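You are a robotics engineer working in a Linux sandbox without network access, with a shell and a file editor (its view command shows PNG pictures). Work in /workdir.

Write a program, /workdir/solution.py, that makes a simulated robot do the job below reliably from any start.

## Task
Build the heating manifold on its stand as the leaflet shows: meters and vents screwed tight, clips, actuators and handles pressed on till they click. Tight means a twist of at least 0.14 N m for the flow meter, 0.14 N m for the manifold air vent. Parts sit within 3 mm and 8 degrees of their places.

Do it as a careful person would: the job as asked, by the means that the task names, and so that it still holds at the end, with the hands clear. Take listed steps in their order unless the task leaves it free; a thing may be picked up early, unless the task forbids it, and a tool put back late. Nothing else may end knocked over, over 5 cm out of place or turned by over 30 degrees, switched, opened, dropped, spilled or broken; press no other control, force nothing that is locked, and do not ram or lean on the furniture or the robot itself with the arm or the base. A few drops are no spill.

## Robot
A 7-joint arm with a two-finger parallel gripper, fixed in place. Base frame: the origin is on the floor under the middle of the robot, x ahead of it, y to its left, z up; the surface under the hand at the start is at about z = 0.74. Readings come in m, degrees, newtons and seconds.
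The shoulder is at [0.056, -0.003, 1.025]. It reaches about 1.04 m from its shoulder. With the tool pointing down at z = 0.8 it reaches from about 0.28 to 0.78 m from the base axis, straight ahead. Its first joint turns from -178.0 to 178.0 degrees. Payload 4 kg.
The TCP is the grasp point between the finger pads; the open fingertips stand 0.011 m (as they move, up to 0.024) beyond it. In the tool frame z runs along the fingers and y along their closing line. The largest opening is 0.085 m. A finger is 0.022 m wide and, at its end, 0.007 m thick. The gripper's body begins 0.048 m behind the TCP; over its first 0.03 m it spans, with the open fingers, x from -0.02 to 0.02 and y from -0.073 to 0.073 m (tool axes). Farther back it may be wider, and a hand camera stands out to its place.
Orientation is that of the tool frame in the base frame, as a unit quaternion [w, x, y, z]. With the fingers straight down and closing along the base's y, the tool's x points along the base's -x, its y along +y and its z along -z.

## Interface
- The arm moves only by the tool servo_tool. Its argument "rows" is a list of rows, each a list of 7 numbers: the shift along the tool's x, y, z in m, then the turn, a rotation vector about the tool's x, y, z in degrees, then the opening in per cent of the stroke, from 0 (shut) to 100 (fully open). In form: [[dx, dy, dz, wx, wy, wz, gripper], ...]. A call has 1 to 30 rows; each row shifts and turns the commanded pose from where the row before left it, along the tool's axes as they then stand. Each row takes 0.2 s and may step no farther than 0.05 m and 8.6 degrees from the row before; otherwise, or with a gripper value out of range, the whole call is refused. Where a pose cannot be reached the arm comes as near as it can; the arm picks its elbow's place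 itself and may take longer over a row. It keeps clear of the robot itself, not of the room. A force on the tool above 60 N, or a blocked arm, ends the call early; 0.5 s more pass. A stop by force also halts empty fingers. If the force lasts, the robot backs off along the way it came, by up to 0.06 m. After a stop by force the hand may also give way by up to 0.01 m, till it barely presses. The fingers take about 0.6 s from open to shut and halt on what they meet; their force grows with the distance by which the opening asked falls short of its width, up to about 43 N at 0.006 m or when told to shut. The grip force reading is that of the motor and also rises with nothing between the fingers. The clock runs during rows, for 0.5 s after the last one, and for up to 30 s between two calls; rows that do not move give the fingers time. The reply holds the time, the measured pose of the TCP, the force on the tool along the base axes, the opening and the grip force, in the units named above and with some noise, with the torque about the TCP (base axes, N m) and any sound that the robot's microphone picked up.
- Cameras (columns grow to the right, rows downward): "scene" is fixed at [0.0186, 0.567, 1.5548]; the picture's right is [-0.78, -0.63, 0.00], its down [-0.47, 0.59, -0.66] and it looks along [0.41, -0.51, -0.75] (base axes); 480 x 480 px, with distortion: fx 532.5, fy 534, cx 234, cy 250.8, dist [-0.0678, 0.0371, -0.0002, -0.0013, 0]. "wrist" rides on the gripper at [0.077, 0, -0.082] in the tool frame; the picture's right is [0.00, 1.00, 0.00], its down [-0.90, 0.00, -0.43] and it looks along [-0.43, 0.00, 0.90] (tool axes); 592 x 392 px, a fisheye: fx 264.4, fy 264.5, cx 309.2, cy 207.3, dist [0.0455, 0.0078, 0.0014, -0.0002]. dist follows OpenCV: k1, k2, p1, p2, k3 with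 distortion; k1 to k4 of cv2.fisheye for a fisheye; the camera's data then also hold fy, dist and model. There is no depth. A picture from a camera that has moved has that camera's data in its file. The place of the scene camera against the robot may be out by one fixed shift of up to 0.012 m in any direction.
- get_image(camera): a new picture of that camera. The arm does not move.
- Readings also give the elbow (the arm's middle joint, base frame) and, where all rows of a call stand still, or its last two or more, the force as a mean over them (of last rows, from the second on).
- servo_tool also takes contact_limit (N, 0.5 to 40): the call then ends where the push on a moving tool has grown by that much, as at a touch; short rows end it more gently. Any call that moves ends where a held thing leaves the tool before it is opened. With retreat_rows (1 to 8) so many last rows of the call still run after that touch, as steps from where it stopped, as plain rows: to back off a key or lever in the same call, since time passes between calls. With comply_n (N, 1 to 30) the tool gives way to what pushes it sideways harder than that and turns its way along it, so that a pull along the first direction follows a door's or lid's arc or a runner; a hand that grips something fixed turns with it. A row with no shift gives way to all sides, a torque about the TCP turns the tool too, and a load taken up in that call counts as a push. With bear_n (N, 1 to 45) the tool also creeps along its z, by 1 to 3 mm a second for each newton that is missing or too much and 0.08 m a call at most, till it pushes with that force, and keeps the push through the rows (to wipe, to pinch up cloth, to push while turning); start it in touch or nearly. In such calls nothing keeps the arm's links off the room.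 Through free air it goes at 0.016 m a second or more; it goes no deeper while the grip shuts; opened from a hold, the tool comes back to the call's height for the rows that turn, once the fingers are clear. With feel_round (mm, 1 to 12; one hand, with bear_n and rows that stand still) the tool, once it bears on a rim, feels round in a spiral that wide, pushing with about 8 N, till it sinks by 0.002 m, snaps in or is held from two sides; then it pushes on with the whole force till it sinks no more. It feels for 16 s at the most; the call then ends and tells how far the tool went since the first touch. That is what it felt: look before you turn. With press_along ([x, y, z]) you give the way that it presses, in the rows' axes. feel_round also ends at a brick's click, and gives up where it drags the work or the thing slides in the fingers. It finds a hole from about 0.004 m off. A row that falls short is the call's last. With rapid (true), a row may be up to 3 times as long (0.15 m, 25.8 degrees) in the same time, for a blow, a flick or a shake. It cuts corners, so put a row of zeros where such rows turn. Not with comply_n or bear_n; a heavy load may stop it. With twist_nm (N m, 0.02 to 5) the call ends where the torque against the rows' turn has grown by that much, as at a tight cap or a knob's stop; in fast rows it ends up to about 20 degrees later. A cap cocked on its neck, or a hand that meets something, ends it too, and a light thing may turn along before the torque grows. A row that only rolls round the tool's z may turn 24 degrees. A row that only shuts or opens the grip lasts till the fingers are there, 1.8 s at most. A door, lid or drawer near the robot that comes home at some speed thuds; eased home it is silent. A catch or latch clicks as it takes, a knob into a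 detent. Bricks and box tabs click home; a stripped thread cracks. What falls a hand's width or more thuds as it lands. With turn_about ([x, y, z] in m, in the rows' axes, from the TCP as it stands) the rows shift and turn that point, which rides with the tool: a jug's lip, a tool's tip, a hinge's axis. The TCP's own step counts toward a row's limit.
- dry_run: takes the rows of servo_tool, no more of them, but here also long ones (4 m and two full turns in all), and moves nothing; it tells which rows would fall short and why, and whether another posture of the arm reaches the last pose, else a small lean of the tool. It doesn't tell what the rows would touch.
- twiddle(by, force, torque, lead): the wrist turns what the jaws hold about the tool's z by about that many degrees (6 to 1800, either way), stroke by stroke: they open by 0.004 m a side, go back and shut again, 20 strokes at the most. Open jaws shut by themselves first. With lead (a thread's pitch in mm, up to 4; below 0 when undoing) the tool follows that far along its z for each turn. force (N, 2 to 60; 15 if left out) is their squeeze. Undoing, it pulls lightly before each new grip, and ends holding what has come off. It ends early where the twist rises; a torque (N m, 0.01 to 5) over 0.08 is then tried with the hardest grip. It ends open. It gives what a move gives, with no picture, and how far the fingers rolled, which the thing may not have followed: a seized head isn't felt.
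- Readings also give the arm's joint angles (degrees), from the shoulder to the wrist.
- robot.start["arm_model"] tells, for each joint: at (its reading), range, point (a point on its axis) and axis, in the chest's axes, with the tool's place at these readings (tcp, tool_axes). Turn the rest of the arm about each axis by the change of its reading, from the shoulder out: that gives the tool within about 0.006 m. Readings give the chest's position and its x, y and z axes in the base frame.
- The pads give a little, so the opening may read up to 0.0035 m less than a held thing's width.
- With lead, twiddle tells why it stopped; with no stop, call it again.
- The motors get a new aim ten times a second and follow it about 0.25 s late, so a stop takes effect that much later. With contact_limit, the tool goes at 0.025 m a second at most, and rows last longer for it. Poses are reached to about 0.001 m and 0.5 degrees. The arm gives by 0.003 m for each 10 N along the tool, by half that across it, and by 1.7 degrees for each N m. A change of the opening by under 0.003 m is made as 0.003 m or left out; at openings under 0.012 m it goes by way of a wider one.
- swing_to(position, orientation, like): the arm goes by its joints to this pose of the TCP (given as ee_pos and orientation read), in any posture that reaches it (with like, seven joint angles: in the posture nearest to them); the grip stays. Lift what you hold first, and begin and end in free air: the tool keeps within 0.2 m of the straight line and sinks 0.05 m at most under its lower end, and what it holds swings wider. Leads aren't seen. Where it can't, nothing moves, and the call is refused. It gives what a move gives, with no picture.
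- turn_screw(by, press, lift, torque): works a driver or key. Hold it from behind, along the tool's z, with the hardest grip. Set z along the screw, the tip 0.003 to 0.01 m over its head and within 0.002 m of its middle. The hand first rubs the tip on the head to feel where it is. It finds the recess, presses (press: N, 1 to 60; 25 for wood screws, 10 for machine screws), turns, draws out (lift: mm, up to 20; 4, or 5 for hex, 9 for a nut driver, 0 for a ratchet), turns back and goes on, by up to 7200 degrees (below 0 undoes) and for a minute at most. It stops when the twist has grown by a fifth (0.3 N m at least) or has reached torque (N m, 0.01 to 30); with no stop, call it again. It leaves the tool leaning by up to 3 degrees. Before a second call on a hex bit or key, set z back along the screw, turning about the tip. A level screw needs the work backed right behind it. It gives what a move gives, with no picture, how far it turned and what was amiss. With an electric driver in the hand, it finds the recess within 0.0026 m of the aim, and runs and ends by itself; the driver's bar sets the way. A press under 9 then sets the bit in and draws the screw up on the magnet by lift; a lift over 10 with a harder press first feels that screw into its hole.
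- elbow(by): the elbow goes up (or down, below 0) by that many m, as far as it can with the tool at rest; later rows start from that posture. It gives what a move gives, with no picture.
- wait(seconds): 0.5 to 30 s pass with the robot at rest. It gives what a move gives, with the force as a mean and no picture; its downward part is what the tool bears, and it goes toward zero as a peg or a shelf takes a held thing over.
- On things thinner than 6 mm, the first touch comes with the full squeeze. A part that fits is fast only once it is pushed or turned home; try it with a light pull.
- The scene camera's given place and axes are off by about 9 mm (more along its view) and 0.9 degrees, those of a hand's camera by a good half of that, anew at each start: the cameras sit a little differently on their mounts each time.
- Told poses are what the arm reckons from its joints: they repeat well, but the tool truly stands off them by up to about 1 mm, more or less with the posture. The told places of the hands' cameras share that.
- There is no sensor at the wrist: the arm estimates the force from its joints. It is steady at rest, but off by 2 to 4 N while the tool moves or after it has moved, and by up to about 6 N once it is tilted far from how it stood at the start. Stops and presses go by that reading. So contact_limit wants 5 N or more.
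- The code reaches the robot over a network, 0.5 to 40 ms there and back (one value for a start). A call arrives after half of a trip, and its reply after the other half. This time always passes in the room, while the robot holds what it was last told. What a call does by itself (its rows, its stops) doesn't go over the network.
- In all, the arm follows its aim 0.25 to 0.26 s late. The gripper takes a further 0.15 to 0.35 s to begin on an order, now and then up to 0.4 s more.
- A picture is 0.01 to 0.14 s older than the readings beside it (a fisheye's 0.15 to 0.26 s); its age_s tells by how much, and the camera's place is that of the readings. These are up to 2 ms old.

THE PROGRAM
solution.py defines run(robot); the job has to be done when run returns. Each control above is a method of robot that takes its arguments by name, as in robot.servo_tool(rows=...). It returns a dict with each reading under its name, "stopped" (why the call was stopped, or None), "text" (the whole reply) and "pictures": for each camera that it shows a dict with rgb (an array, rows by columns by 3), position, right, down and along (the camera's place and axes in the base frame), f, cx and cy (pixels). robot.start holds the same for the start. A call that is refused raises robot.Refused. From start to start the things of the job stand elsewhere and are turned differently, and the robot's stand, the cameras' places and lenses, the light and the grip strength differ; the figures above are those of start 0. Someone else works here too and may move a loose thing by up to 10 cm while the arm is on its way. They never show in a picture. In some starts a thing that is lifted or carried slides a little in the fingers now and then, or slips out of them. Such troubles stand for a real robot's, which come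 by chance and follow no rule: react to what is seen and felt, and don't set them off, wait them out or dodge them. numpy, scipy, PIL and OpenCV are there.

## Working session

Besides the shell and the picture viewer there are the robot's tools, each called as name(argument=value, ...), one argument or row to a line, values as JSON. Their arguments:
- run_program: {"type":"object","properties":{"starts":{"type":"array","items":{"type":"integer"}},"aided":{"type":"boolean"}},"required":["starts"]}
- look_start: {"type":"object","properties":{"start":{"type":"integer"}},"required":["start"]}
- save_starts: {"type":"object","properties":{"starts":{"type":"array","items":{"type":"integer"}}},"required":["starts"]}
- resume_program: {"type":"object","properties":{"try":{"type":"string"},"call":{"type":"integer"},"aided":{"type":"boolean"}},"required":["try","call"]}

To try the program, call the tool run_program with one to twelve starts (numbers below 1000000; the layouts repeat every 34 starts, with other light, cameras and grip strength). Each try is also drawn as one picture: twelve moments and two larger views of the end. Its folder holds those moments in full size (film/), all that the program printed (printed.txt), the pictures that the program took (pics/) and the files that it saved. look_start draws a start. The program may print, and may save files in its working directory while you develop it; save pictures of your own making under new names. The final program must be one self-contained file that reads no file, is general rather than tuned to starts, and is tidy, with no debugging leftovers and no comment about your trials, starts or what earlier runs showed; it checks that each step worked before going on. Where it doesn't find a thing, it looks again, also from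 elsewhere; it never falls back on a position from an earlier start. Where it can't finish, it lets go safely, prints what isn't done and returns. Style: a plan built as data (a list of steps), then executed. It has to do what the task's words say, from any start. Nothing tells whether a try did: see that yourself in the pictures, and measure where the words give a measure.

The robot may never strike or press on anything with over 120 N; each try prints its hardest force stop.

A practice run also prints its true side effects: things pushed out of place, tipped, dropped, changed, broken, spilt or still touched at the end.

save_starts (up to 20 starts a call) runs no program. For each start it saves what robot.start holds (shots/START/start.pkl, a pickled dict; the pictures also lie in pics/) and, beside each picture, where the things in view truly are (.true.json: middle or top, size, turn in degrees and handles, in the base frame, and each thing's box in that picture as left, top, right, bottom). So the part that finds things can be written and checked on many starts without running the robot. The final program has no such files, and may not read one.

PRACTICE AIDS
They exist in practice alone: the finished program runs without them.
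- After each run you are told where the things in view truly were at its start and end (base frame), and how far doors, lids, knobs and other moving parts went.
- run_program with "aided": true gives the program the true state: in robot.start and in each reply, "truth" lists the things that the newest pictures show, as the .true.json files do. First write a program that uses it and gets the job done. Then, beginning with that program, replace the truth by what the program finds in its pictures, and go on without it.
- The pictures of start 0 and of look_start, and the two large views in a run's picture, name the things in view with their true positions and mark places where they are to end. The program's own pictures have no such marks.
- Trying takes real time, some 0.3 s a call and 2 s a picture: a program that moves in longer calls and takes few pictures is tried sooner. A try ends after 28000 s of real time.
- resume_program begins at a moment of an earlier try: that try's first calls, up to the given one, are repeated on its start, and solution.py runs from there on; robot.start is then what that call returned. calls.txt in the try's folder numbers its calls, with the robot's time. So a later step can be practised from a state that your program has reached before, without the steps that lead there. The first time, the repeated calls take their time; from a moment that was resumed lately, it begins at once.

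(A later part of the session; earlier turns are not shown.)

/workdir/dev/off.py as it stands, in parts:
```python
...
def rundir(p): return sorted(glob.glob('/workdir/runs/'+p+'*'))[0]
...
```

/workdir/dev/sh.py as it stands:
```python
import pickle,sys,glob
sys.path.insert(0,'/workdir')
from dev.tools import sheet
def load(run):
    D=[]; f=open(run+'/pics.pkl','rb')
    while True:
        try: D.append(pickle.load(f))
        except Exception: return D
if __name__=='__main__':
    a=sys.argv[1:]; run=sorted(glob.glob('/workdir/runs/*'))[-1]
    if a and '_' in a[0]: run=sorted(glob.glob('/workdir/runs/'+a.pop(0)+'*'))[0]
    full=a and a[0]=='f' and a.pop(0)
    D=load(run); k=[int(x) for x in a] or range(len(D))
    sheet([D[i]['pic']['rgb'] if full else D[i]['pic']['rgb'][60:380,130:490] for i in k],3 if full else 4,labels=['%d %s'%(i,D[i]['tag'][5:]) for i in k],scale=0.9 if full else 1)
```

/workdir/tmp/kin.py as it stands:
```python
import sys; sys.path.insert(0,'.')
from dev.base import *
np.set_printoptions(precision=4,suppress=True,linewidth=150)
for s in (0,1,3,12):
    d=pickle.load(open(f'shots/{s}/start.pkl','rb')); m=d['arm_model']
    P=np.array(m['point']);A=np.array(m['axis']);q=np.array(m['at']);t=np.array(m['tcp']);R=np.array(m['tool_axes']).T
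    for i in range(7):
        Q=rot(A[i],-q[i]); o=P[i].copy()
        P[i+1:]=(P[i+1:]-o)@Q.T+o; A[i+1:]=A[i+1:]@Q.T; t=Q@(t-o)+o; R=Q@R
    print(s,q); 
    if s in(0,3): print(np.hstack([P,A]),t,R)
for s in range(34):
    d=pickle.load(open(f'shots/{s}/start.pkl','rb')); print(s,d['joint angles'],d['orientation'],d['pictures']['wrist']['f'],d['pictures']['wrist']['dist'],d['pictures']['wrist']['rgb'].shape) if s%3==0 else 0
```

```bash
cd /workdir; sed -n 1935,1990p runs/040_start61/log.txt | grep -v settle | cut -c1-200; cat dev/off.py dev/tp.py
```

```text
SETBACK the actuator is not where it was 
1755 servo order<move<rise 3277.5 [459.2 275.8 872.2] F [-0.6, 0.0, 0.0] w 0.0624 0.1
1756 servo order<hold<jaws 3280.4 [459.2 275.7 872.1] F [-0.5, -0.1, 0.1] w 0.0 42.0
1757 swing swing<travel<look_at 3282.1 [425.3 255.7 866.6] F [-1.6, -0.3, 0.3] q [35, 30, 1, 102, -1, 48, -4] w 0.0 41.3
1759 PIC 250 view<look_at<look_round
1760 swing swing<travel<look_at 3288.6 [458.9 256.4 871.5] F [-1.8, -0.9, 0.4] q [38, 27, -2, 112, 26, 30, 89] w 0.0 41.7
1762 PIC 251 view<look_at<look_round
  recheck cradle  4.85 2.15 [ 0.1 -0.1 -0. ]
  recheck cradle  3.88 1.17 [ 0.3  0.1 -0. ]
  recheck actuator * 0.71 1.95 [0.1 0.  0. ]
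MOVE actuator False cost 2.2 lean 4 4 w 0.05 [460. 275. 760.] [286. 459. 760.]
1763 swing swing<swing<travel 3299.7 [455.5 243.6 857.8] F [0.0, 0.0, 0.4] q [44, 30, 11, 106, 2, 38, -33] w 0.0 41.6
1764 swing swing<swing<travel 3306.4 [458.4 274.5 862.2] F [-2.1, -1.5, -0.3] q [52, 34, 27, 101, -22, 46, -153] w 0.0 41.9
1765 servo order<move<travel 3307.8 [459.  274.6 822. ] F [-1.3, -0.4, 0.1] w 0.0 41.0
1766 servo order<hold<jaws 3309.5 [458.9 274.6 821.8] F [-1.4, -0.4, 0.1] w 0.0619 0.0
1768 PIC 252 view<reach_round<pick
  hover actuator 1.16 0.87 [0.4 0.1 0. ] 0.2
1775 servo order<move<lower 3319.8 [459.2 275.4 771.6] F [-0.7, -1.4, 0.7] w 0.0619 0.2
1776 servo order<hold<reach_round 3320.7 [459.3 275.6 772. ] F [-0.7, -1.4, 0.8] w 0.0619 0.0
1777 servo order<hold<jaws 3322.1 [459.4 275.5 772.1] F [-0.5, -1.1, 0.9] w 0.0497 20.6
1778 servo order<hold<grip 3323.0 [459.5 275.5 772.1] F [-0.5, -1.0, 0.9] w 0.0497 21.2
1780 PIC 253 view<pick<shift_thing
1781 servo order<move<pick 3325.8 [459.  275.5 787.1] F [0.0, -1.2, -0.7] w 0.0497 20.9
1782 servo order<move<rise 3326.9 [459.7 275.8 827.7] F [-2.1, -0.7, 0.1] w 0.0473 0.2 stopped in row 4: the held thing left the tool; the commanded pose is now the measured one
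SETBACK stopped in row 4: the held thing left the tool; the commanded pose is now the measured one 
1783 servo order<hold<jaws 3327.8 [459.7 275.9 827.7] F [-1.9, -0.6, 0.3] w 0.0473 0.0 heard: thud
1784 servo order<hold<grip 3328.8 [459.7 275.8 827.7] F [-1.9, -0.7, 0.3] w 0.0473 0.1
1785 servo order<hold<jaws 3330.3 [459.7 275.8 827.7] F [-1.9, -0.8, 0.3] w 0.0 41.3
1786 servo order<hold<grip 3331.3 [459.7 275.9 827.7] F [-1.9, -0.8, 0.3] w 0.0 41.5
1787 servo order<move<rise 3333.2 [459.3 275.5 877.9] F [0.0, -0.9, -0.4] w 0.0 41.7
1788 swing swing<travel<look_at 3336.5 [384.  442.6 928.4] F [-2.2, -1.9, 1.0] q [63, 32, 1, 88, 19, 53, -103] w 0.0 41.0
1790 PIC 254 view<look_at<look_round
1791 swing swing<travel<look_at 3342.1 [460.6 393.1 942.1] F [0.7, -0.6, 0.4] q [34, 41, -1, 69, -18, 74, -29] w 0.0 42.0
1793 PIC 255 view<look_at<look_round
1794 swing swing<travel<look_at 3348.2 [436.3 435.9 945. ] F [-1.5, -2.4, 0.5] q [57, 44, -3, 63, 20, 78, 56] w 0.0 42.3
1796 PIC 256 view<look_at<look_round
1797 swing swing<travel<look_at 3351.7 [484.  351.5 950.7] F [-2.3, -0.7, -0.4] q [39, 37, 0, 72, -1, 72, 24] w 0.0 41.1
1798 swing swing<travel<look_at 3354.1 [539.6 266.8 936.5] F [-0.7, 0.9, -0.1] q [20, 33, 0, 85, -20, 58, -9] w 0.0 41.9
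1800 PIC 257 view<look_at<look_round
1801 swing swing<travel<look_at 3362.7 [549.4 305.7 944.7] F [-0.4, -1.6, 0.4] q [31, 30, 3, 90, -9, 44, -143] w 0.0 41.8
1803 PIC 258 view<look_at<look_round
1804 swing swing<travel<look_at 3369.3 [577.7 294.9 944.5] F [-0.9, -0.1, 0.4] q [20, 49, -2, 52, -15, 86, -50] w 0.0 41.9
1806 PIC 259 view<look_at<look_round
  seated? actuator 0.0
  FIND actuator 1 [(0.0, 579, 301, 813), (0.0, 531, 252, 841)]
  FIND actuator 1 [(0.0, 507, 302, 860), (0.0, 490, 336, 862)]
  FIND actuator 1 [(0.0, 584, 350, 968), (0.0, 539, 408, 967)]
1807 swing swing<travel<look_at 3391.3 [432.6 275.4 913.3] F [-0.6, -0.7, -0.8] q [36, 28, -1, 95, 1, 56, -37] w 0.0 40.6
1809 PIC 260 view<look_at<look_round
1810 swing swing<travel<look_at 3396.3 [420.8 287.8 910.9] F [-2.0, -1.0, 0.4] q [49, 30, -2, 97, 23, 58, 26] w 0.0 42.2
import sys; sys.path.insert(0,'/workdir')
from dev.lib import *
from dev.sh import load
import dev.lib as L
def log(*a): print(*a)
L.log=log
def rundir(p): return sorted(glob.glob('/workdir/runs/'+p+'*'))[0]
def offline(p,n=None):
    r=rundir(p); D=load(r)[:n]; m,F=pickle.load(open(r+'/found.pkl','rb'))
    sc=Scene(None); sc.mount=m; sc.stand=Thing(STAND,F[0][2],loose=False); sc.things=[sc.stand,Thing(LEAFLET_ROOM,sc.stand.T@at(10,180),loose=False)]
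    return sc,[View(d['pic'],d['p'],d['w'],m) for d in D],F
def kept(p):
    K=[]; f=open(rundir(p)+'/keep.pkl','rb')
    while True:
        try: K.append(pickle.load(f))
        except Exception: return K
KINDS=[STAND,LEAFLET_ROOM,*BARS.values(),*FITTINGS,*SMALL_PARTS]
def kind_of(name,radius=None): return min([k for k in KINDS if k.name==name],key=lambda k:abs(k.shape.radius-(radius or 0)))
def job_at(rec):
    job=Job.__new__(Job); job.scene=sc=Scene(None); sc.unknown=[]; sc.mount=rec[3]
    sc.things=[Thing(kind_of(n,r),T,loose=l) for n,r,T,l in rec[2]]; sc.stand=sc.things[0]; sc.unknown=[(BEYOND_BENCH,sc.stand.T)]; return job
if __name__=='__main__':
    sc,V,F=offline(sys.argv[1],21); sc.find_stand=lambda:V; sc.sweep=lambda:[]; sc.look_at=lambda *a:[]
    ts=sc.take_stock; sc.take_stock=lambda s,g,r: ts(s,g,1)
    t=time.time(); sc.survey(); print(time.time()-t)
    t=time.time(); te=sc.terrain(); print('terrain',time.time()-t)
    for m in (2,4,8,14,24,44,60): t=time.time(); te.under(np.zeros((1,3)),m); print(m,round(time.time()-t,3),end=' ')
"""tp.py RUN name pics...: truth of things with that name in stand frame"""
from dev.off import *
r=rundir(sys.argv[1]); D=load(r); S=job_at([k for k in kept(sys.argv[1]) if k[1]=='scene'][0]).scene.stand.T
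for i in map(int,sys.argv[3:]):
    print(i,[(t['name'][-8:],*np.int32(np.round(apply(inverse(S),t['centre'])/MM)).tolist(),'t%d'%t['tilt'],'y%d'%wrap(t['yaw']-heading(S[:3,0]))) for t in D[i]['truth'] if any(n in t['name'] for n in sys.argv[2].split(','))])
```

```bash
cd /workdir; ./py dev/sh.py 038_start15 f 39 40 41 42 43 44; grep -n "SETBACK" runs/038_start15/log.txt | head -3; grep "PIC" runs/038_start15/log.txt | sed -n 38,46p; ./py -m dev.tp 038_start15 bar 40 41 42; cat dev/x0.py; ls dev; cat dev/lib.py
```

```text
133:SETBACK the return bar is not where it was 
208:SETBACK the held thing left the tool; the commanded pose is now the measured one 
346:SETBACK no flow bar is found 
159 PIC 37 view<mount<attempt
163 PIC 38 view<look_at<look_round
166 PIC 39 view<look_at<look_round
171 PIC 40 view<reach_round<pick
178 PIC 41 view<pick<set_on
184 PIC 42 view<look_at<look_round
187 PIC 43 view<look_at<look_round
190 PIC 44 view<look_at<look_round
193 PIC 45 view<look_at<look_round
40 [('flow bar', -193, -190, 42, 't0', 'y0'), ('turn bar', -7, -45, 62, 't0', 'y0')]
41 [('flow bar', -193, -190, 43, 't0', 'y0'), ('turn bar', -7, -45, 62, 't0', 'y0')]
42 [('flow bar', -44, 201, 27, 't110', 'y0'), ('turn bar', -7, -45, 62, 't0', 'y0')]
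MOUNT3=pose(np.array([74.1,3.16,-76.32])*MM,CAMERA[:3,:3]@Rotation.from_rotvec([-0.02,-0.08,0.23],degrees=True).as_matrix())
S3=pose((.5243,-.04916,.74))@turn(Z,-89.94)
BAR3={c:S3@at(0,BAR_Y[c],BAR_Z[c]) for c in BAR_Y}
def th(k,r,x,y,yaw): return Thing(k,k.resting(k.rests[r],(x*MM,y*MM,.74),yaw))
LEAF=Shape([Solid('white',[(205,0),(380,0),(380,270)],-260,260,'x'),box('white',900,(500,600),(0,900))])
class Ex:
    def __init__(s,robot):
        s.robot=Proxy(robot); s.arm=Arm(s.robot)
        s.fixed=[Thing(STAND,S3)]+[Thing(BARS[c],BAR3[c]) for c in BARS]+[th(CRADLE,0,335,134.5,90),th(CRADLE,0,335,-245.5,90),th(HOLDERS[0],0,594.5,211.8,90),th(HOLDERS[1],0,471.4,325,90)]
        s.p=dict(r1=th(RING,0,535,243,0),r2=th(RING,0,393.8,444.1,0),r3=th(RING,0,272.3,42.2,0),c1=th(CLIP,1,348,358,44),c2=th(CLIP,1,551.7,400.6,-4.2),c3=th(CLIP,1,465.8,-421.4,-12.7),c4=th(CLIP,1,258,-172,-72),
          m1=th(METER,0,488.7,149,123.7),m2=th(METER,0,658.8,130.2,-3),m3=th(METER,0,675,62,-81),a1=th(ACTUATOR,1,619.4,-362.4,87.7),a2=th(ACTUATOR,1,586,-248,91),a3=th(ACTUATOR,1,688,1,8),
          v1=th(VENT,0,722.1,214.2,335),v2=th(VENT,0,410,238,0),hb=th(HANDLES['blue'],1,546.9,-423.4,12.2),hr=th(HANDLES['red'],1,404.7,-250.5,-46.1))
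    def terrain(s,*without): return Terrain([t.body for t in s.fixed+list(s.p.values()) if t not in without]+[(LEAF,S3)])
    def look(s):
        s.arm.read(s.robot.wait(seconds=0.5)); return View(s.robot.get_image(camera='wrist')['pictures']['wrist'],s.arm.tool[:3,3],s.arm.width,MOUNT3)
    def fingers(s,v): return [(x,v.tool) for x in finger_shapes(round(v.width/MM))]
    def pick(s,t,g):
        a=s.arm; a.jaws(g.opening); P=t.T@g.G; a.travel(s.terrain(),shift(z=.05)@P,g.joints); v=s.look()
        T,q=fit(t.kind.shape,t.T,[v],(3,3,0,0,0,5),s.fingers,(10,5,3)); log('  refit',round(q,2),np.round((apply(T,t.kind.shape.centre)-t.centre)*1000,1)); 
        if q>0.25: t.T=T
        P=t.T@g.G; a.settle(shift(z=.03)@P); a.lower(.03); a.hold(); P=a.tool; a.jaws(max(0,g.width-.012)); a.hold(3); G=inverse(t.T)@P; a.rise(.02,.005); a.rise(.04)
        H=inverse(G); H=shift(y=-(H@inverse(inverse(g.G)))[1,3])@H; return s.inhand(t,H)
    def inhand(s,t,H):
        v=s.look(); T,q=fit(t.kind.shape,v.tool@H,[v],(3,.5,3,.5,8,.5),s.fingers,(8,4,3),v.tool[:3,:3]); H2=inverse(v.tool)@T; c=t.kind.shape.centre
        log('  inhand',round(q,2),np.round((apply(H2,c)-apply(H,c))*1000,1),np.round(Rotation.from_matrix((H2@inverse(H))[:3,:3]).as_rotvec(degrees=True),1)); s.H2=H2
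        s.arm.load=apply(H,t.kind.shape.skin(14)); return H
    def carry(s,t,m,H,above=.02):
        a=s.arm; P=m.T@inverse(H); a.travel(s.terrain(t),shift(z=above+.02)@P,m.joints); s.inhand(t,H); a.settle(shift(z=above)@P); 
        a.lower(above+.004); a.hold(3); log('  set: above goal by',np.round((a.tool[:3,3]-P[:3,3])*1000,1)); t.T=a.tool@H; s.look()
    def release(s,g):
        s.arm.jaws(g.width+.008); s.arm.load=np.zeros((0,3)); s.arm.rise(.06); s.look()
    def bring(s,t,seat,above=.02,off=(0,0)):
        for i in range(4):
            t.T=levelled(t.kind,t.T); te=s.terrain(t); m=move_to_seat(t,seat,te); last=m is not None
            m=m or move_toward_seat(t,seat,S3,te)
            log('PLAN',t.kind.name,last,'cost %.1f'%m.cost,'lean',int(lean_of(t.T@m.grasp.G)),int(lean_of(m.T@m.grasp.G)),'w',m.grasp.width,np.round(m.T[:3,3]*1000),np.round(m.grasp.joints),np.round(m.joints))
            if last: m.T=at(*off)@m.T
            H=s.pick(t,m.grasp); s.carry(t,m,H,above if last else .02); s.release(m.grasp)
            if last: return m
            t.T=m.T
    def press(s,T,top,forces=(10,15,20,25,30,35,40,45)):
        a=s.arm; te=s.terrain(); tools=np.array([T@at(0,0,top+24)@turn(Z,y)@DOWN for y in range(0,360,90)]); c,q=te.strain(shift(z=.012)@tools,0,0); P=tools[c.argmin()]
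        a.jaws(0); a.travel(te,shift(z=.03)@P,q[c.argmin()]); a.settle(shift(z=.015)@P); a.lower(.018,6); a.heard=''; log('  press home z',P[2,3]*1000)
        for f in forces:
            a.hold(8,bear_n=f)
            if a.heard: break
        a.rise(.05); s.look()
arm0.py
ba.py
base.py
d1.py
d2.py
d3.py
data.py
dims.py
e1.py
e2.py
e3.py
e4.py
e40.py
e41.py
e5.py
e6.py
e7.py
ed.py
ends.py
ex.py
fin.sh
hv.py
ih.py
ih2.py
ih3.py
ih4.py
kin.py
lg.sh
lib.py
lq.sh
mem.py
mk.sh
mon.sh
motion.py
off.py
p1.py
p2.py
p3.py
proxy.py
real.py
s1.py
s2.py
s3.py
s4.py
seat.py
sh.py
slip2.py
slips.py
sv.py
t1.py
t10.py
t11.py
t12.py
t13.py
t14.py
t15.py
t16.py
t17.py
t18.py
t19.py
t2.py
t20.py
t21.py
t22.py
t23.py
t24.py
t3.py
t4.py
t5.py
t6.py
t7.py
t8.py
t9.py
tools.py
top.py
tp.py
tr.py
x0.py
x1.py
x2.py
import sys,pickle,glob,time,json; sys.path.insert(0,'/workdir')
def log(*a): print(*a)
RESUME=("",-1)
def keep(*a): pass
for f in sorted(glob.glob('/workdir/src/*.py')): exec(compile(open(f).read(),f,'exec'))
from dev.tools import sheet
np.set_printoptions(precision=2,suppress=True,linewidth=170)
```

View /workdir/tmp/m.png

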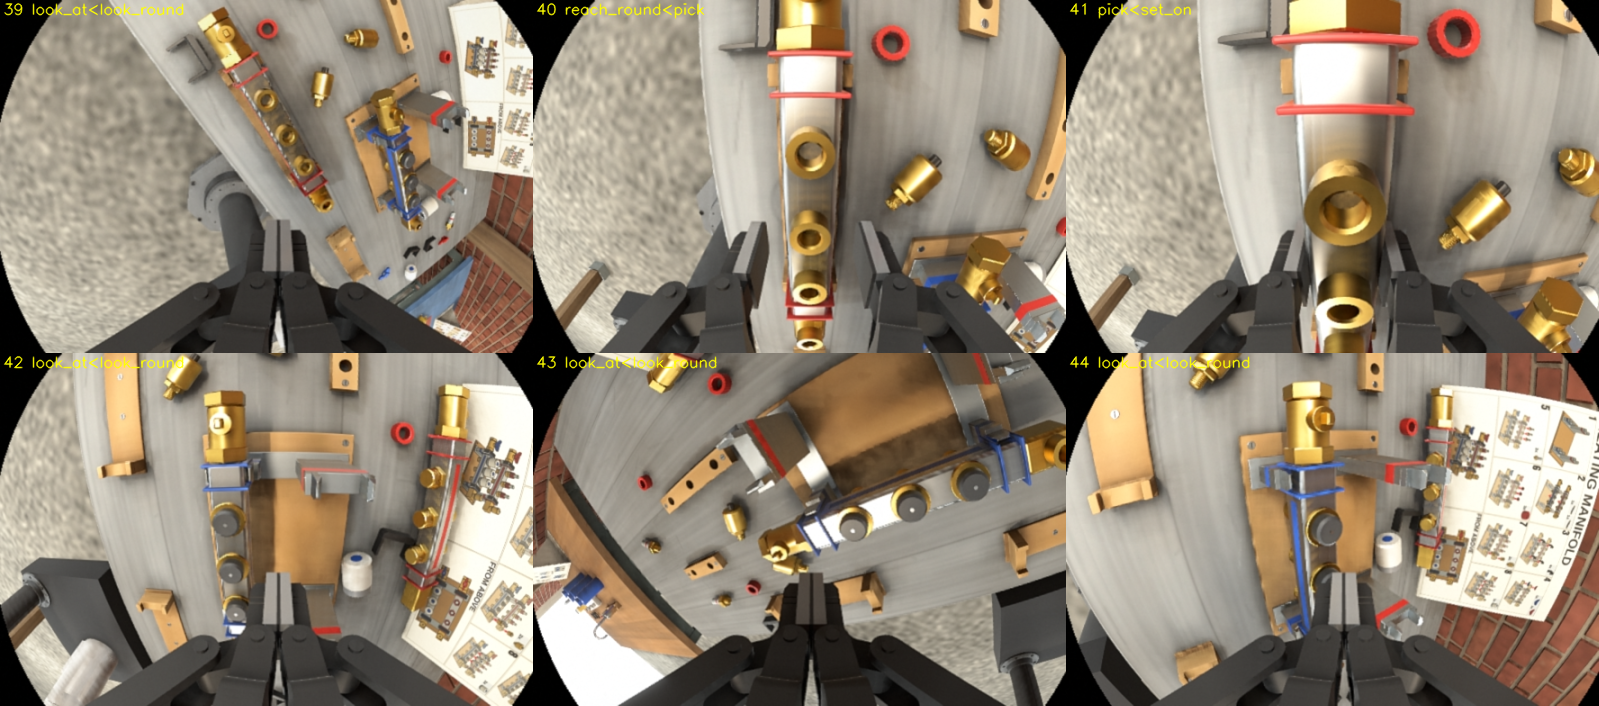

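```bash
cd /workdir; cat > tmp/z.py <<'E'
from dev.off import *
D=load(rundir('038_start15')); E=load(rundir('040_start60'))
print([t for t in D[42]['truth'] if 'leaf' in t['name'] or 'flow bar' in t['name']])
ims=[cv2.resize(D[i]['pic']['rgb'][20:330,350:592],None,fx=2.2,fy=2.2,interpolation=cv2.INTER_CUBIC) for i in (42,44)]
ims+=[cv2.resize(E[i]['pic']['rgb'][40:350,180:422],None,fx=2.2,fy=2.2,interpolation=cv2.INTER_CUBIC) for i in (163,)]
cv2.imwrite('tmp/m.png',np.hstack(ims)[...,::-1])
E
./py -m tmp.z; grep -n "leaflet" -r runs/038_start15/*.txt | head -5 | cut -c1-300; ls runs/038_start15
```

```text
[{'name': 'flow bar', 'centre': [0.676, 0.344, 0.767], 'size': [0.305, 0.04, 0.073], 'yaw': -89.0, 'tilt': 110, 'foot_top_z': [0.736, 0.798]}]
calls.txt
film
film.png
keep.pkl
log.txt
pics
pics.pkl
printed.txt
solution.py
```

View /workdir/tmp/m.png

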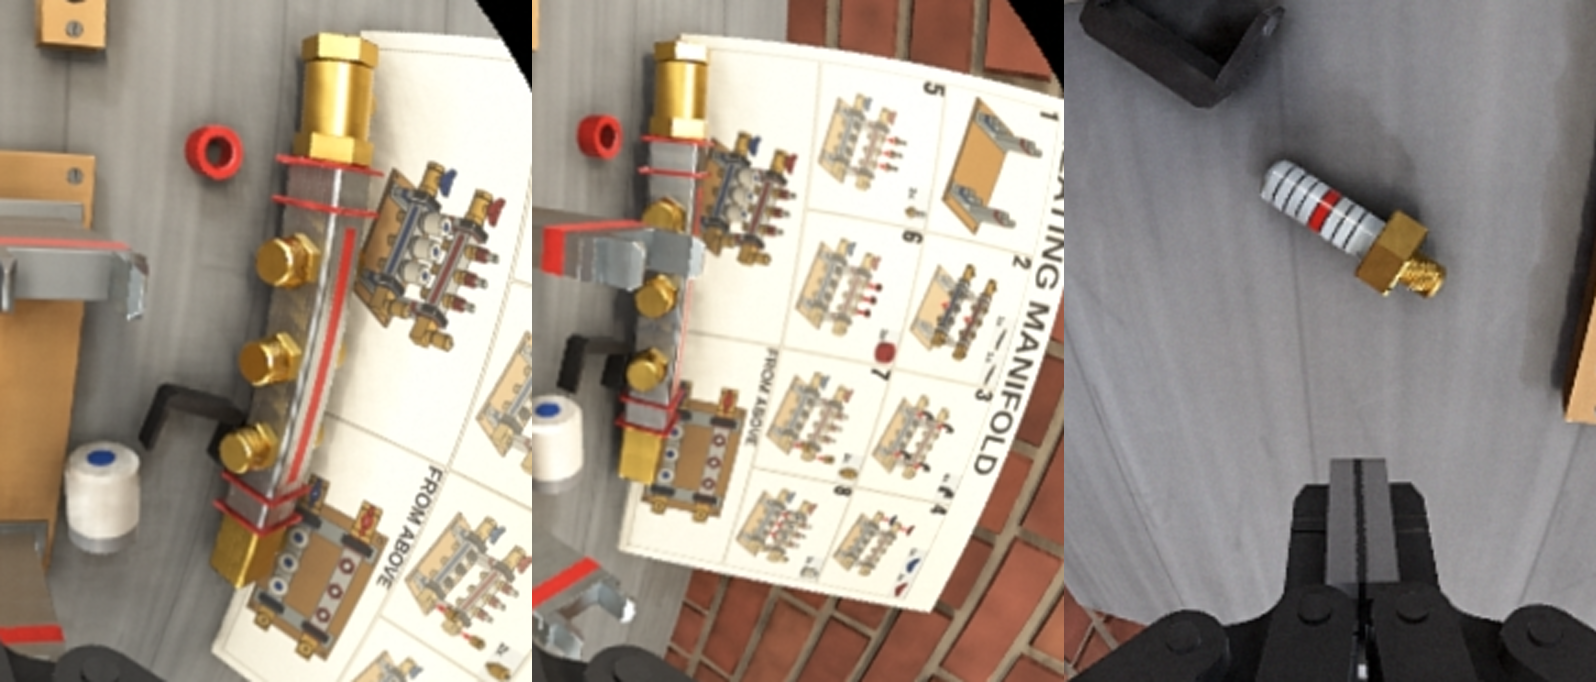

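```bash
cd /workdir; cp -r src src_v5; cat dev/ed.py; cat dev/real.py; grep -h "  press" runs/039_start4[245]/log.txt | cut -c1-100 | head -20; grep -h -i "pop" runs/0[34]*/log.txt | cut -c1-330 | head
```

```text
def sub(path, old, new):
    path='/workdir/src/'+path.replace('.py','')+'.py' if '/' not in path else path
    s=open(path).read(); assert s.count(old)==1,(path,old,s.count(old)); open(path,'w').write(s.replace(old,new))
def between(path,a,b,new):
    path='/workdir/src/'+path.replace('.py','')+'.py' if '/' not in path else path
    s=open(path).read(); assert s.count(a)==1,(a,s.count(a)); i=s.index(a); j=s.index(b,i+1) if b else len(s); open(path,'w').write(s[:i]+new+s[j:])
"""kinematic dry run on the real layouts: real.py n..."""
from dev.kin import *
def scene_rec(n):
    for p in ('037','036','035','034','032'):
        if glob.glob('/workdir/runs/%s_start%d'%(p,n)):
            K=[]; f=open('/workdir/runs/%s_start%d/keep.pkl'%(p,n),'rb')
            while True:
                k=pickle.load(f)
                if k[1]=='scene': return k
def real(n):
    rec=scene_rec(n); job=job_at(rec); job.scene.arm=job.arm=FakeArm(); job.hand=Hand(job.arm,job.scene)
    job.done={STEPS[i]:job.scene.things[j] for i,j in rec[4].items()}; return job
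if __name__=='__main__':
    for n in map(int,sys.argv[1:]):
        job=real(n); STAT.clear(); NOTE.clear(); t=time.time(); miss=[k.name for k in job.scene.missing()]
        try: job.build()
        except Setback as e: NOTE.append('GAVE UP '+str(e))
        c=collections.Counter(n.split('[')[0] for n in NOTE)
        print(n,miss,'done',len(job.done),'moves',len(STAT['moves']),'deg',int(sum(STAT['deg'])),'%ds'%(time.time()-t),dict(c),flush=True)
  press saddle clip [ 0.2 -0.3 -1.6] [-4.8 -4.7 15.8] heard: snap
  press saddle clip [ 0.2  0.  -1.9] [-6.6  1.2 20.7] heard: snap
  press saddle clip [ 0.4  0.2 -1.8] [-7.2 -2.5 21.5] heard: snap
  press saddle clip [ 0.3  0.1 -2.6] [-10.7  -0.8  32.6] heard: snap
  press blue handle [ 0.4  0.5 -1.7] [-5.3 -2.7 19.8] heard: snap
  press red handle [ 0.7  0.1 -1.7] [-5.8 -2.6 32.4] heard: snap
  press actuator [ 1.  -0.1 -1.6] [-4.1 -2.5 20.8] heard: snap
  press actuator [ 0.9 -0.1 -1.4] [-6.4  0.4 27.2] heard: snap
  press actuator [ 0.8 -0.2 -0.3] [-7.  -0.6 27.8] heard: snap
  press saddle clip [ 0.7 -0.8 -2. ] [-4.3 -3.1 20.2] heard: snap
  press saddle clip [ 0.6  0.7 -2. ] [-6.8 -0.2 26.6] heard: snap
  press saddle clip [-0.2  0.1 -1.6] [-5.3 -3.5 26.5] heard: snap
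  press saddle clip [-0.7  0.1 -1.8] [-5.4 -0.4 26.4] heard: snap
  press blue handle [-0.2 -0.2 -1.8] [-3.9 -4.6 21.3] heard: snap
  press red handle [ 0.6  0.5 -1.8] [-4.2 -2.9 26.4] heard: snap
  press actuator [-0.1  0.2 -1.9] [-4.5 -3.5 20.6] heard: snap
  press actuator [ 1.6 -0.6 -1.7] [-6.3 -2.2 26.7] heard: snap
  press actuator [ 0.4  0.6 -1.5] [-9.4 -4.1 33. ] heard: snap
  press saddle clip [ 1.3 -0.3 -1.2] [-8.8  0.4 32.6] heard: snap
  press saddle clip [ 0.6  0.1 -0.2] [-3.  -0.7 15.5] heard: snap
1003 servo order<hold<press 1567.9 [481.6 135.3 860. ] F [-10.6, 1.6, 44.8] w 0.0 31.9 bear_n=45 heard: pop, pop
  press blue handle [ 1.   3.5 -9.9] [-10.6   1.6  44.8] heard: pop, pop
  set red handle True [-0.6 -0.2  0.2] [-0.8 -0.2  0. ] heard: pop, popheard: snap
  set red handle True [ 0.7 -0.1  1.1] [ 2.3  1.5 -3.6] heard: pop, popheard: snap
1670 twidd order<screw<mount 2821.0 [ 478.8 -128.   872.8] F [2.2, -0.4, -1.1] w 0.0288 38.9 by=1080 heard: pop fingers rolled: 264.0 strokes: 3 stopped: it has come off its thread and is still held
  screw air vent 0 it has come off its thread and is still held -0.6 heard: pop
1697 servo order<move<pick 2861.8 [ 479.3 -125.3  883.7] F [2.8, 3.8, -8.5] w 0.0288 38.6 heard: pop
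2457 swing swing<travel<carry 3974.6 [ 528.1 -241.6  870.8] F [4.0, -2.6, 6.3] q [-30, 40, -1, 83, -3, 59, 45] w 0.03 38.8 heard: pop
  set air vent True [ 1.7 -4.6 21.4] [ 2.2 -1.8 -1.7] heard: pop
```

```bash
cd /workdir; cat src/c_vision.py
```

```text
# ---------------------------------------------------------------- pictures

def chroma(rgb):
    total = rgb.sum(-1) + 30.0
    return np.stack([(rgb[..., 0] - rgb[..., 2]) / total, (rgb[..., 0] - rgb[..., 1]) / total], -1)


CAMERA = pose((0.077, 0, -0.082), np.c_[Y, unit((-0.9024, 0, -0.4308)), unit((-0.4308, 0, 0.9024))])


class View:
    """A picture of the hand's camera, taken with the TCP at a given place and the fingers at a given width."""

    def __init__(self, picture, tcp, width, mount):
        self.rgb = picture["rgb"]
        self.focal = np.array([picture["f"], picture["fy"]])
        self.middle, self.lens = np.array([picture["cx"], picture["cy"]]), picture["dist"]
        axes = Rotation.from_matrix(np.array([picture["right"], picture["down"], picture["along"]]).T).as_matrix()
        self.tool, self.width = pose(tcp, axes @ CAMERA[:3, :3].T), width
        self.set_mount(mount)

    def set_mount(self, mount):
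        """mount: the camera's true pose in the tool frame."""
        self.T = self.tool @ mount
        self.eye = self.T[:3, 3]

    def spread(self, r2):
        k = self.lens
        return 1 + r2 * (k[0] + r2 * (k[1] + r2 * (k[2] + r2 * k[3])))

    def project(self, points):
        eye, axes, focal, middle = (a.astype(points.dtype) for a in (self.eye, self.T[:3, :3], self.focal, self.middle))
        c = (points - eye) @ axes
        r = np.hypot(c[..., 0], c[..., 1]) + 1e-12
        t = np.arctan2(r, c[..., 2])
        return c[..., :2] * (t * self.spread(t * t) / r)[..., None] * focal + middle

    def rays(self, pixels):
        xy = (pixels - self.middle) / self.focal
        t = r = np.linalg.norm(xy, axis=-1, keepdims=True) + 1e-12
        for _ in range(8):
            t = r / self.spread(t * t)
        return np.concatenate([xy / r * np.sin(t), np.cos(t)], -1) @ self.T[:3, :3].T

    def shows(self, pixels, margin=2):
        inside = ((pixels > margin) & (pixels < np.array(self.rgb.shape[1::-1]) - 1 - margin)).all(-1)
        return inside & (np.linalg.norm((pixels - self.middle) / self.focal, axis=-1) < 1.1)


def sample(image, pixels):
    flat = np.ascontiguousarray(pixels, np.float32).reshape(-1, 2)
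    count = len(flat)
    flat = np.resize(flat, (count // 1024 + 1, 1024, 2))
    values = cv2.remap(image, flat, None, cv2.INTER_LINEAR, borderMode=cv2.BORDER_REPLICATE)
    return values.reshape((-1,) + image.shape[2:])[:count].reshape(pixels.shape[:-1] + image.shape[2:])


def first_hits(view, rays, bodies):
    """Depth, material, surface normal and index of the first of the bodies (shape, pose) that each ray meets."""
    depth, material, which = np.full(len(rays), np.inf), np.zeros(len(rays), int), np.full(len(rays), -1)
    facet = np.zeros_like(rays)
    for i, (shape, T) in enumerate(bodies):
        to = apply(T, shape.centre) - view.eye
        k = np.nonzero(to @ to - np.maximum(rays @ to, 0) ** 2 < shape.radius ** 2)[0]
        if len(k):
            d, m, n = shape.cast(apply(inverse(T), view.eye), rays[k] @ T[:3, :3])
            nearer = d < depth[k]
            k = k[nearer]
            depth[k], material[k], facet[k], which[k] = d[nearer], m[nearer], n[nearer] @ T[:3, :3].T, i
    return depth, material, facet, which


# ---------------------------------------------------------------- fitting shapes to the edges in pictures

STEP = 0.5


def outline(shape, T, view, others=(), spacing=2.5):
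    """Visible points on the shape's edges: places, pixels, normals, and how the look changes across them."""
    eye = apply(inverse(T), view.eye)
    facing = np.einsum("esk,ek->es", shape.sides, eye - shape.edges.mean(1)) > 0
    rim = np.nonzero(facing[:, 0] != facing[:, 1])[0]
    chosen = np.r_[rim, np.nonzero(facing.all(1) & shape.sharp)[0]]
    ends = apply(T, shape.edges[chosen])
    length = np.linalg.norm(np.diff(view.project(ends), axis=1)[:, 0], axis=1).clip(1e-6, 600)
    total = np.cumsum(length)
    marks = np.arange(spacing / 2, total[-1], spacing)
    k = np.searchsorted(total, marks)
    along = ends[k, 1] - ends[k, 0]
    points = ends[k, 1] - along * ((total[k] - marks) / length[k])[:, None]
    pixels = view.project(points)
    normals = unit(view.project(points + unit(along) * 1e-4) - pixels)[:, ::-1] * [1, -1]
    keep = view.shows(pixels, 4)
    points, pixels, normals, edge = points[keep], pixels[keep], normals[keep], chosen[k][keep]
    rays = view.rays(np.vstack([pixels + 0.4 * normals, pixels - 0.4 * normals]))
    depth, material, facet, which = (np.stack(np.split(a, 2)) for a in first_hits(view, rays, [(shape, T), *others]))
    distance = np.linalg.norm(points - view.eye, axis=1)
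    looks = MATERIAL_LOOKS[material]
    change = (looks[0] - looks[1])[:, :3]
    change[:, 2] *= np.abs(change[:, 2]) > np.hypot(*looks[..., 5])
    coloured = np.hypot(change[:, 0], change[:, 1]) > 0.13
    keep = (depth > distance * 0.975).all(0) & ((depth < distance * 1.04) & (which == 0)).any(0)
    rise = (facet[0] * facet[1]).sum(1) < 0.9
    keep &= ~np.isnan(change[:, 0]) & (coloured | (change[:, 2] != 0) | rise)
    change[coloured, 2], change[~coloured, :2] = 0, 0
    return points[keep], pixels[keep], normals[keep], unit(np.nan_to_num(change[keep])), edge[keep]


def edge_profiles(view, pixels, normals, change, reach):
    """How well the expected edge shows at each half pixel along the normals; only the peaks are kept."""
    half = int(reach / STEP)
    steps = np.arange(-half - 6, half + 7) * STEP
    line = pixels[:, None] + steps[:, None] * normals[:, None]
    across = normals[:, None, ::-1] * [1, -1]
    rgb = sample(np.float32(view.rgb), np.array([line - across, line, line + across])).mean(0)

    def at(k):
        return rgb[:, 6 + k:len(steps) - 6 + k]

    slope = (at(1) + at(2) - at(-1) - at(-2)) / 2
    grey = slope.mean(-1)
    strength = np.sqrt(grey ** 2 + 3 * ((slope - grey[..., None]) ** 2).mean(-1))
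    ahead, behind = (at(2) + at(3) + at(4)) / 3, (at(-2) + at(-3) + at(-4)) / 3
    tint = np.einsum("nkc,nc->nk", chroma(ahead) - chroma(behind), change[:, :2])
    light = np.log((ahead.sum(-1) + 30) / (behind.sum(-1) + 30)) * change[:, 2:]
    uncoloured = ~change[:, :2].any(1, keepdims=True)
    strength = strength * np.maximum(ramp(tint, 0.02, 0.14) + ramp(light, 0.02, 0.2), 0.5 * uncoloured)
    left, mid, right = strength[:, :-2], strength[:, 1:-1], strength[:, 2:]
    peak = (mid > left) & (mid >= right)
    offset = steps[7:-7] + STEP * np.where(peak, (right - left) / (2 * (2 * mid - left - right) + 1e-6), 0)
    score = peak * mid ** 2 / (mid ** 2 + 12.0 ** 2) * np.sqrt(mid / (mid.max(1, keepdims=True) + 1e-6))
    best = np.argsort(-score, axis=1)[:, :4]
    return np.take_along_axis(offset, best, 1), np.take_along_axis(score, best, 1)


def observe(shape, T, view, others, reach):
    """Edge points, the pixels that each moves across its edge per metre, and where edges show near it."""
    points, pixels, normals, change, edge = outline(shape, T, view, others)
    gain = np.stack([((view.project(points + e * 1e-4) - pixels) * normals).sum(1) / 1e-4 for e in np.eye(3)], 1)
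    return (points, gain, *edge_profiles(view, pixels, normals, change, reach), edge)


def agree(J, offsets, scores, stiffness, start, blur):
    """The parameters that bring most points onto edges, by annealed least squares; stiffness pulls them to start."""
    x = np.zeros(J.shape[1])
    for sigma in np.geomspace(blur, 0.6, 7):
        for _ in range(2):
            miss = offsets - (J @ x)[:, None]
            w = scores * np.exp(-0.5 * (miss / sigma) ** 2)
            w /= (w.sum(1, keepdims=True) + 0.2) * max(sigma, 1.0) ** 2
            H = J.T @ (J * w.sum(1)[:, None]) + np.diag(stiffness)
            x = x + np.linalg.solve(H, J.T @ (w * miss).sum(1) + stiffness * (start - x))
    support = (scores * np.exp(-0.5 * ((offsets - (J @ x)[:, None]) / 0.9) ** 2)).max(1)
    return x, support


def fit(shape, T, views, sigma, others=lambda view: (), reaches=(6, 3), axes=np.eye(3)):
    """Refine a pose on the edges in the views. sigma: how unsure it is along (mm) and about (degrees) the axes.

    Returns the pose and the share of the outline that lies on edges."""
    stiffness = 1 / np.r_[np.array(sigma[:3]) * MM, np.radians(sigma[3:])].clip(1e-7) ** 2
    gone, support = np.zeros(6), np.zeros(1)
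    for reach in reaches:
        centre = apply(T, shape.centre)
        points, gain, offsets, scores, _ = (np.concatenate(a) for a in zip(
            *[observe(shape, T, view, others(view), reach) for view in views]))
        if len(points) < 20:
            return T, 0.0
        J = np.c_[gain @ axes, np.cross(points - centre, gain) @ axes]
        x, support = agree(J, offsets, scores, stiffness, -gone, reach / 2)
        T, gone = nudged(T, np.r_[axes @ x[:3], axes @ x[3:]], centre), gone + x
    return T, float(support.mean())


def calibrate(things, views, mount):
    """Fit the camera's pose on the hand, together with the poses of things on the bench, to the edges in the views."""
    sigma = np.r_[[8 * MM] * 3, [0.015] * 3, np.tile([0.02, 0.02, 1e-4, 1e-3, 1e-3, 0.1], len(things))]
    gone = np.zeros(len(sigma))
    for reach in (10, 8, 5, 3, 3):
        found = []
        for (k, thing), view in itertools.product(enumerate(things), views):
            others = [(shape, view.tool) for shape in hand_in_view(round(view.width / MM))]
            points, gain, offsets, scores, _ = observe(*thing.body, view, others, reach)
            J = np.zeros((len(points), len(sigma)))
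            J[:, :6] = -np.c_[gain @ view.T[:3, :3], np.cross(points - view.eye, gain) @ view.T[:3, :3]]
            J[:, 6 + 6 * k:12 + 6 * k] = np.c_[gain, np.cross(points - thing.T[:3, 3], gain)]
            found.append((J, offsets, scores))
        x, support = agree(*(np.concatenate(a) for a in zip(*found)), 20 / sigma ** 2, -gone, reach / 2)
        mount, gone = mount @ nudged(np.eye(4), x[:6], np.zeros(3)), gone + x
        for k, thing in enumerate(things):
            thing.T = nudged(thing.T, x[6 + 6 * k:12 + 6 * k], thing.T[:3, 3])
        for view in views:
            view.set_mount(mount)
    return mount, float(support.mean())
```

```bash
cd /workdir; grep -l "pop, pop" runs/0[34]*/log.txt; f=$(grep -l "pop, pop" runs/0[34]*/log.txt | head -1); grep -n "heard: pop, pop" -B22 -A3 $f | cut -c1-170 | head -40; cat dev/kin.py; grep -h "bear_n" runs/03[89]*/log.txt runs/040*/log.txt | grep snap | sed 's/.*bear_n=\([0-9]*\).*/\1/' | sort -n | uniq -c
```

```text
runs/040_start57/log.txt
1068-985 PIC 160 view<look_at_load<carry
1069-  inhand blue handle 168 0.4 SLID 0.55 [-1.  0. -1.] 16.7
1070-  refit return bar 0.46 [ 0.1 -0.2 -0. ] 0.03
1071-986 servo order<move<settle 1536.0 [485.8 131.7 870.5] F [-0.2, -1.0, -0.8] w 0.05 17.5
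1072-987 servo order<move<lower 1537.5 [485.9 131.6 862.3] F [-2.5, -0.5, 1.4] w 0.05 17.8 stopped in row 5: TOUCH
1073-988 servo order<hold<lower_to 1538.6 [486.  131.6 862.3] F [-2.1, -0.2, 1.2] w 0.05 17.6
1074-  set blue handle True [ 0.5 -0.2 10.1] [-2.1 -0.2  1.2] 
1075-989 servo order<hold<feel_in 1543.4 [488.  131.4 850.9] F [-1.1, -1.2, -0.5] w 0.05 17.6 bear_n=8 feel_round=3 the tool went since the first touch: [0.0017, -0.0004,
1076-990 servo order<hold<feel_in 1544.3 [488.  131.4 850.9] F [-1.2, -1.2, -0.9] w 0.05 17.6
1077-  felt -1.3
1078-991 servo order<hold<jaws 1545.4 [488.  132.2 850.8] F [-0.6, 1.0, -0.8] w 0.0588 0.0
1079-992 servo order<hold<let_go 1546.3 [488.  132.  850.7] F [-0.6, 1.0, -1.0] w 0.0588 0.2
1080-993 servo order<move<rise 1548.2 [488.  131.  910.8] F [-0.5, -1.0, -0.7] w 0.0592 0.0
1081-994 servo order<hold<jaws 1549.9 [488.  131.  910.7] F [-0.6, -1.2, -0.5] w 0.0 31.0
1082-995 swing swing<travel<press 1552.0 [480.8 132.3 894.6] F [-0.7, 0.0, -0.9] q [16, 28, -2, 101, 1, 52, -18] w 0.0 30.9
1083-996 servo order<move<settle 1553.1 [480.7 131.8 884.7] F [-1.1, 1.0, -0.5] w 0.0 31.5
1084-997 servo order<move<lower 1555.2 [480.3 131.9 866. ] F [-0.4, 0.7, -0.1] w 0.0 31.2
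1085-998 servo order<hold<press 1557.4 [481.2 132.2 862.8] F [-3.0, -0.7, 15.5] w 0.0 28.8 bear_n=15
1086-999 servo order<hold<press 1559.5 [481.2 132.2 862.7] F [-6.0, -0.5, 21.8] w 0.0 28.9 bear_n=21
1087-1000 servo order<hold<press 1561.6 [481.2 132.2 862.7] F [-7.4, -1.1, 27.7] w 0.0 28.9 bear_n=27
1088-1001 servo order<hold<press 1563.7 [481.2 132.3 862.7] F [-6.7, -1.8, 34.3] w 0.0 29.1 bear_n=33
1089-1002 servo order<hold<press 1565.8 [481.5 132.3 862.8] F [-7.9, -2.2, 38.1] w 0.0 28.9 bear_n=39
1090:1003 servo order<hold<press 1567.9 [481.6 135.3 860. ] F [-10.6, 1.6, 44.8] w 0.0 31.9 bear_n=45 heard: pop, pop
1091:  press blue handle [ 1.   3.5 -9.9] [-10.6   1.6  44.8] heard: pop, pop
1092-1004 servo order<move<rise 1569.4 [480.3 131.3 896.7] F [0.4, -0.1, -0.2] w 0.0 31.0 heard: snap
1093-1005 servo order<move<rise 1570.5 [481.9 135.9 920. ] F [-0.1, 0.4, -0.4] w 0.0 31.1
1094-1007 PIC 161 view<mount<attempt
--
1106-1017 servo order<move<travel 1596.2 [655.5  39.7 813.8] F [-0.8, -0.5, 1.5] w 0.0 31.1
1107-1018 servo order<hold<jaws 1597.7 [655.9  39.7 813.9] F [-2.0, -0.4, 0.8] w 0.062 0.1
1108-1020 PIC 164 view<reach_round<pick
1109-  hover red handle 0.88 1.12 [-0.2 -0.6  0. ] 0.4
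1110-1021 servo order<move<settle 1600.2 [655.6  38.7 794. ] F [-1.2, -0.4, 1.4] w 0.062 0.0
1111-1022 servo order<move<settle 1601.2 [655.7  38.8 794.3] F [-1.0, -0.5, 1.2] w 0.062 0.0
1112-1023 servo order<move<lower 1604.1 [655.5  39.2 763.7] F [-1.0, -0.9, 1.0] w 0.062 0.2
1113-1024 servo order<hold<reach_round 1605.0 [655.6  39.2 764. ] F [-1.1, -0.9, 1.1] w 0.062 0.0
1114-1025 servo order<hold<jaws 1606.5 [655.6  39.2 764. ] F [-1.1, -0.5, 0.9] w 0.05 18.2
1115-1026 servo order<hold<grip 1607.4 [655.6  39.2 764. ] F [-1.0, -0.9, 1.3] w 0.05 18.1
1116-1028 PIC 165 view<pick<shift_thing
1117-1029 servo order<move<pick 1610.0 [656.1  39.5 779.3] F [-1.7, -0.3, 0.8] w 0.05 18.2
"""kinematic dry run of the whole job on random layouts: kin.py seed0 seed1"""
from dev.off import *
import dev.lib as L, collections
STAT=collections.defaultdict(list); NOTE=[]
L.log=lambda *a: NOTE.append(' '.join(map(str,a))) if a[0] in('SETBACK','ASIDE','PUSH') else STAT['moves'].append(1) if a[0]=='MOVE' else None
L.print=lambda *a:None; L.resumed=lambda j:False
class FakeArm(Arm):
    def __init__(s):
        s.heard='';s.load=NO_LOAD; s.joints=np.array([0,12,0,85,0,83,0.]); s.tool=s.aim=s.bound_for=tool_and_forearm(s.joints[None])[0][0]; s.width=s.opening=0; s.force=0; s.squeeze=20; s.robot=type('R',(),dict(n=0,twiddle=None))
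    def hold(s,n=2,**o):
        if 'bear_n' in o: s.heard='snap'
    def order(s,c,**k): return dict(stopped='torque asked')
    def jaws(s,o): s.opening=s.width=o
    def move(s,goal,step=0,**o):
        if o.get('contact_limit')==7 and len(s.load): goal=shift(z=max(0,BENCH-apply(goal,s.load)[:,2].min()))@goal
        q=nearest_posture(goal,s.joints)
        if q is None: NOTE.append('unreachable move'); return
        s.joints=q; s.tool=s.aim=goal
    def swing(s,goal,q,splits=2):
        STAT['deg'].append(abs(q-s.joints).max())
        if len(s.load): STAT['high'].append(goal[2,3]-BENCH)
        s.joints=q; s.tool=s.aim=goal
def pick(s,thing,grasp):
    s.reach_round(thing,grasp); s.arm.width=grasp.width; s.load=type('Ld',(),dict(thing=thing,width=grasp.width,H=inverse(grasp.G),follow=lambda s,v:None))()
    s.arm.load=apply(s.load.H,thing.kind.shape.skin(10)); s.scene.forget(thing); s.arm.rise(0.055)
lt=Hand.lower_to
Hand.pick=pick; Hand.lower_to=lambda s,T,h,b: lt(s,T,h,0)
Scene.view=lambda s:type('V',(),dict(tool=s.arm.tool,eye=(s.arm.tool@CAMERA)[:3,3])); Scene.study=lambda s,v:None; Scene.rejudged=lambda s,t,st,a=0:t; Scene.take_stock=lambda *a:None; Scene.survey=lambda s:None
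Scene.refitted=lambda s,b,v,l:b.T; Scene.measure_manifold=lambda s:None; Scene.search_bench=lambda s:None
def sf(s,kind,place,seats): raise Setback('lost')
Scene.search_for=sf
STANDS=[v[0] if v[0][:3,1]@(v[0][:3,3]-SHOULDER)>0 else v[0]@turn(Z,180) for v in pickle.load(open('/workdir/tmp/stands.pkl','rb')).values()]
FIX=[(HOLDERS[0],(-260,71)),(HOLDERS[1],(-374,-59)),(CRADLE,(190,-190)),(CRADLE,(-190,-190))]
def layout(seed,gap=4):
    rng=np.random.default_rng(seed); S=STANDS[seed%len(STANDS)]
    job=Job.__new__(Job); job.arm=FakeArm(); job.scene=sc=Scene(job.arm); job.hand=Hand(job.arm,sc); job.done={}; sc.unknown=[]
    sc.stand=Thing(STAND,S,loose=False); sc.things=[sc.stand,Thing(LEAFLET_ROOM,S@at(10,205),loose=False)]+[Thing(k,S@at(*p)) for k,p in FIX]
    sc.things+=[Thing(BARS['red'],S@at(-190,-190,46.5)),Thing(BARS['blue'],S@at(190,-190,46.5))]
    if np.linalg.norm((sc.things[-1].centre-SHOULDER)[:2])<0.3: sc.things[-1].T=S@at(250,0,40)@turn(Z,90)
    for k in SMALL_PARTS:
        for _ in range(k.count):
            te=sc.terrain()
            while True:
                p=apply(S,(rng.uniform(-.53,.53),rng.uniform(-.26,.15),0)); r=np.linalg.norm((p-SHOULDER)[:2])
                T=k.resting(k.rests[0] if k in(RING,METER,VENT) else LYING,p,rng.uniform(0,360))
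                if 0.3<r<0.9 and te.under(apply(T,k.shape.skin(4)),gap).max()<BENCH+1e-4: break
            sc.things.append(Thing(k,T))
    return job
if __name__=='__main__':
    for seed in range(int(sys.argv[1]),int(sys.argv[2])):
        job=layout(seed); STAT.clear(); NOTE.clear(); t=time.time()
        try: job.build()
        except Setback as e: NOTE.append('GAVE UP '+str(e))
        c=collections.Counter(n.split('[')[0] for n in NOTE)
        print(seed,'done',len(job.done),'moves',len(STAT['moves']),'deg',int(sum(STAT['deg'])),'high',np.round(np.percentile(STAT['high'],[50,90,100]),2),'%ds'%(time.time()-t),dict(c),flush=True)
     36 15
     75 21
     62 27
     38 33
      7 39
      2 45
```

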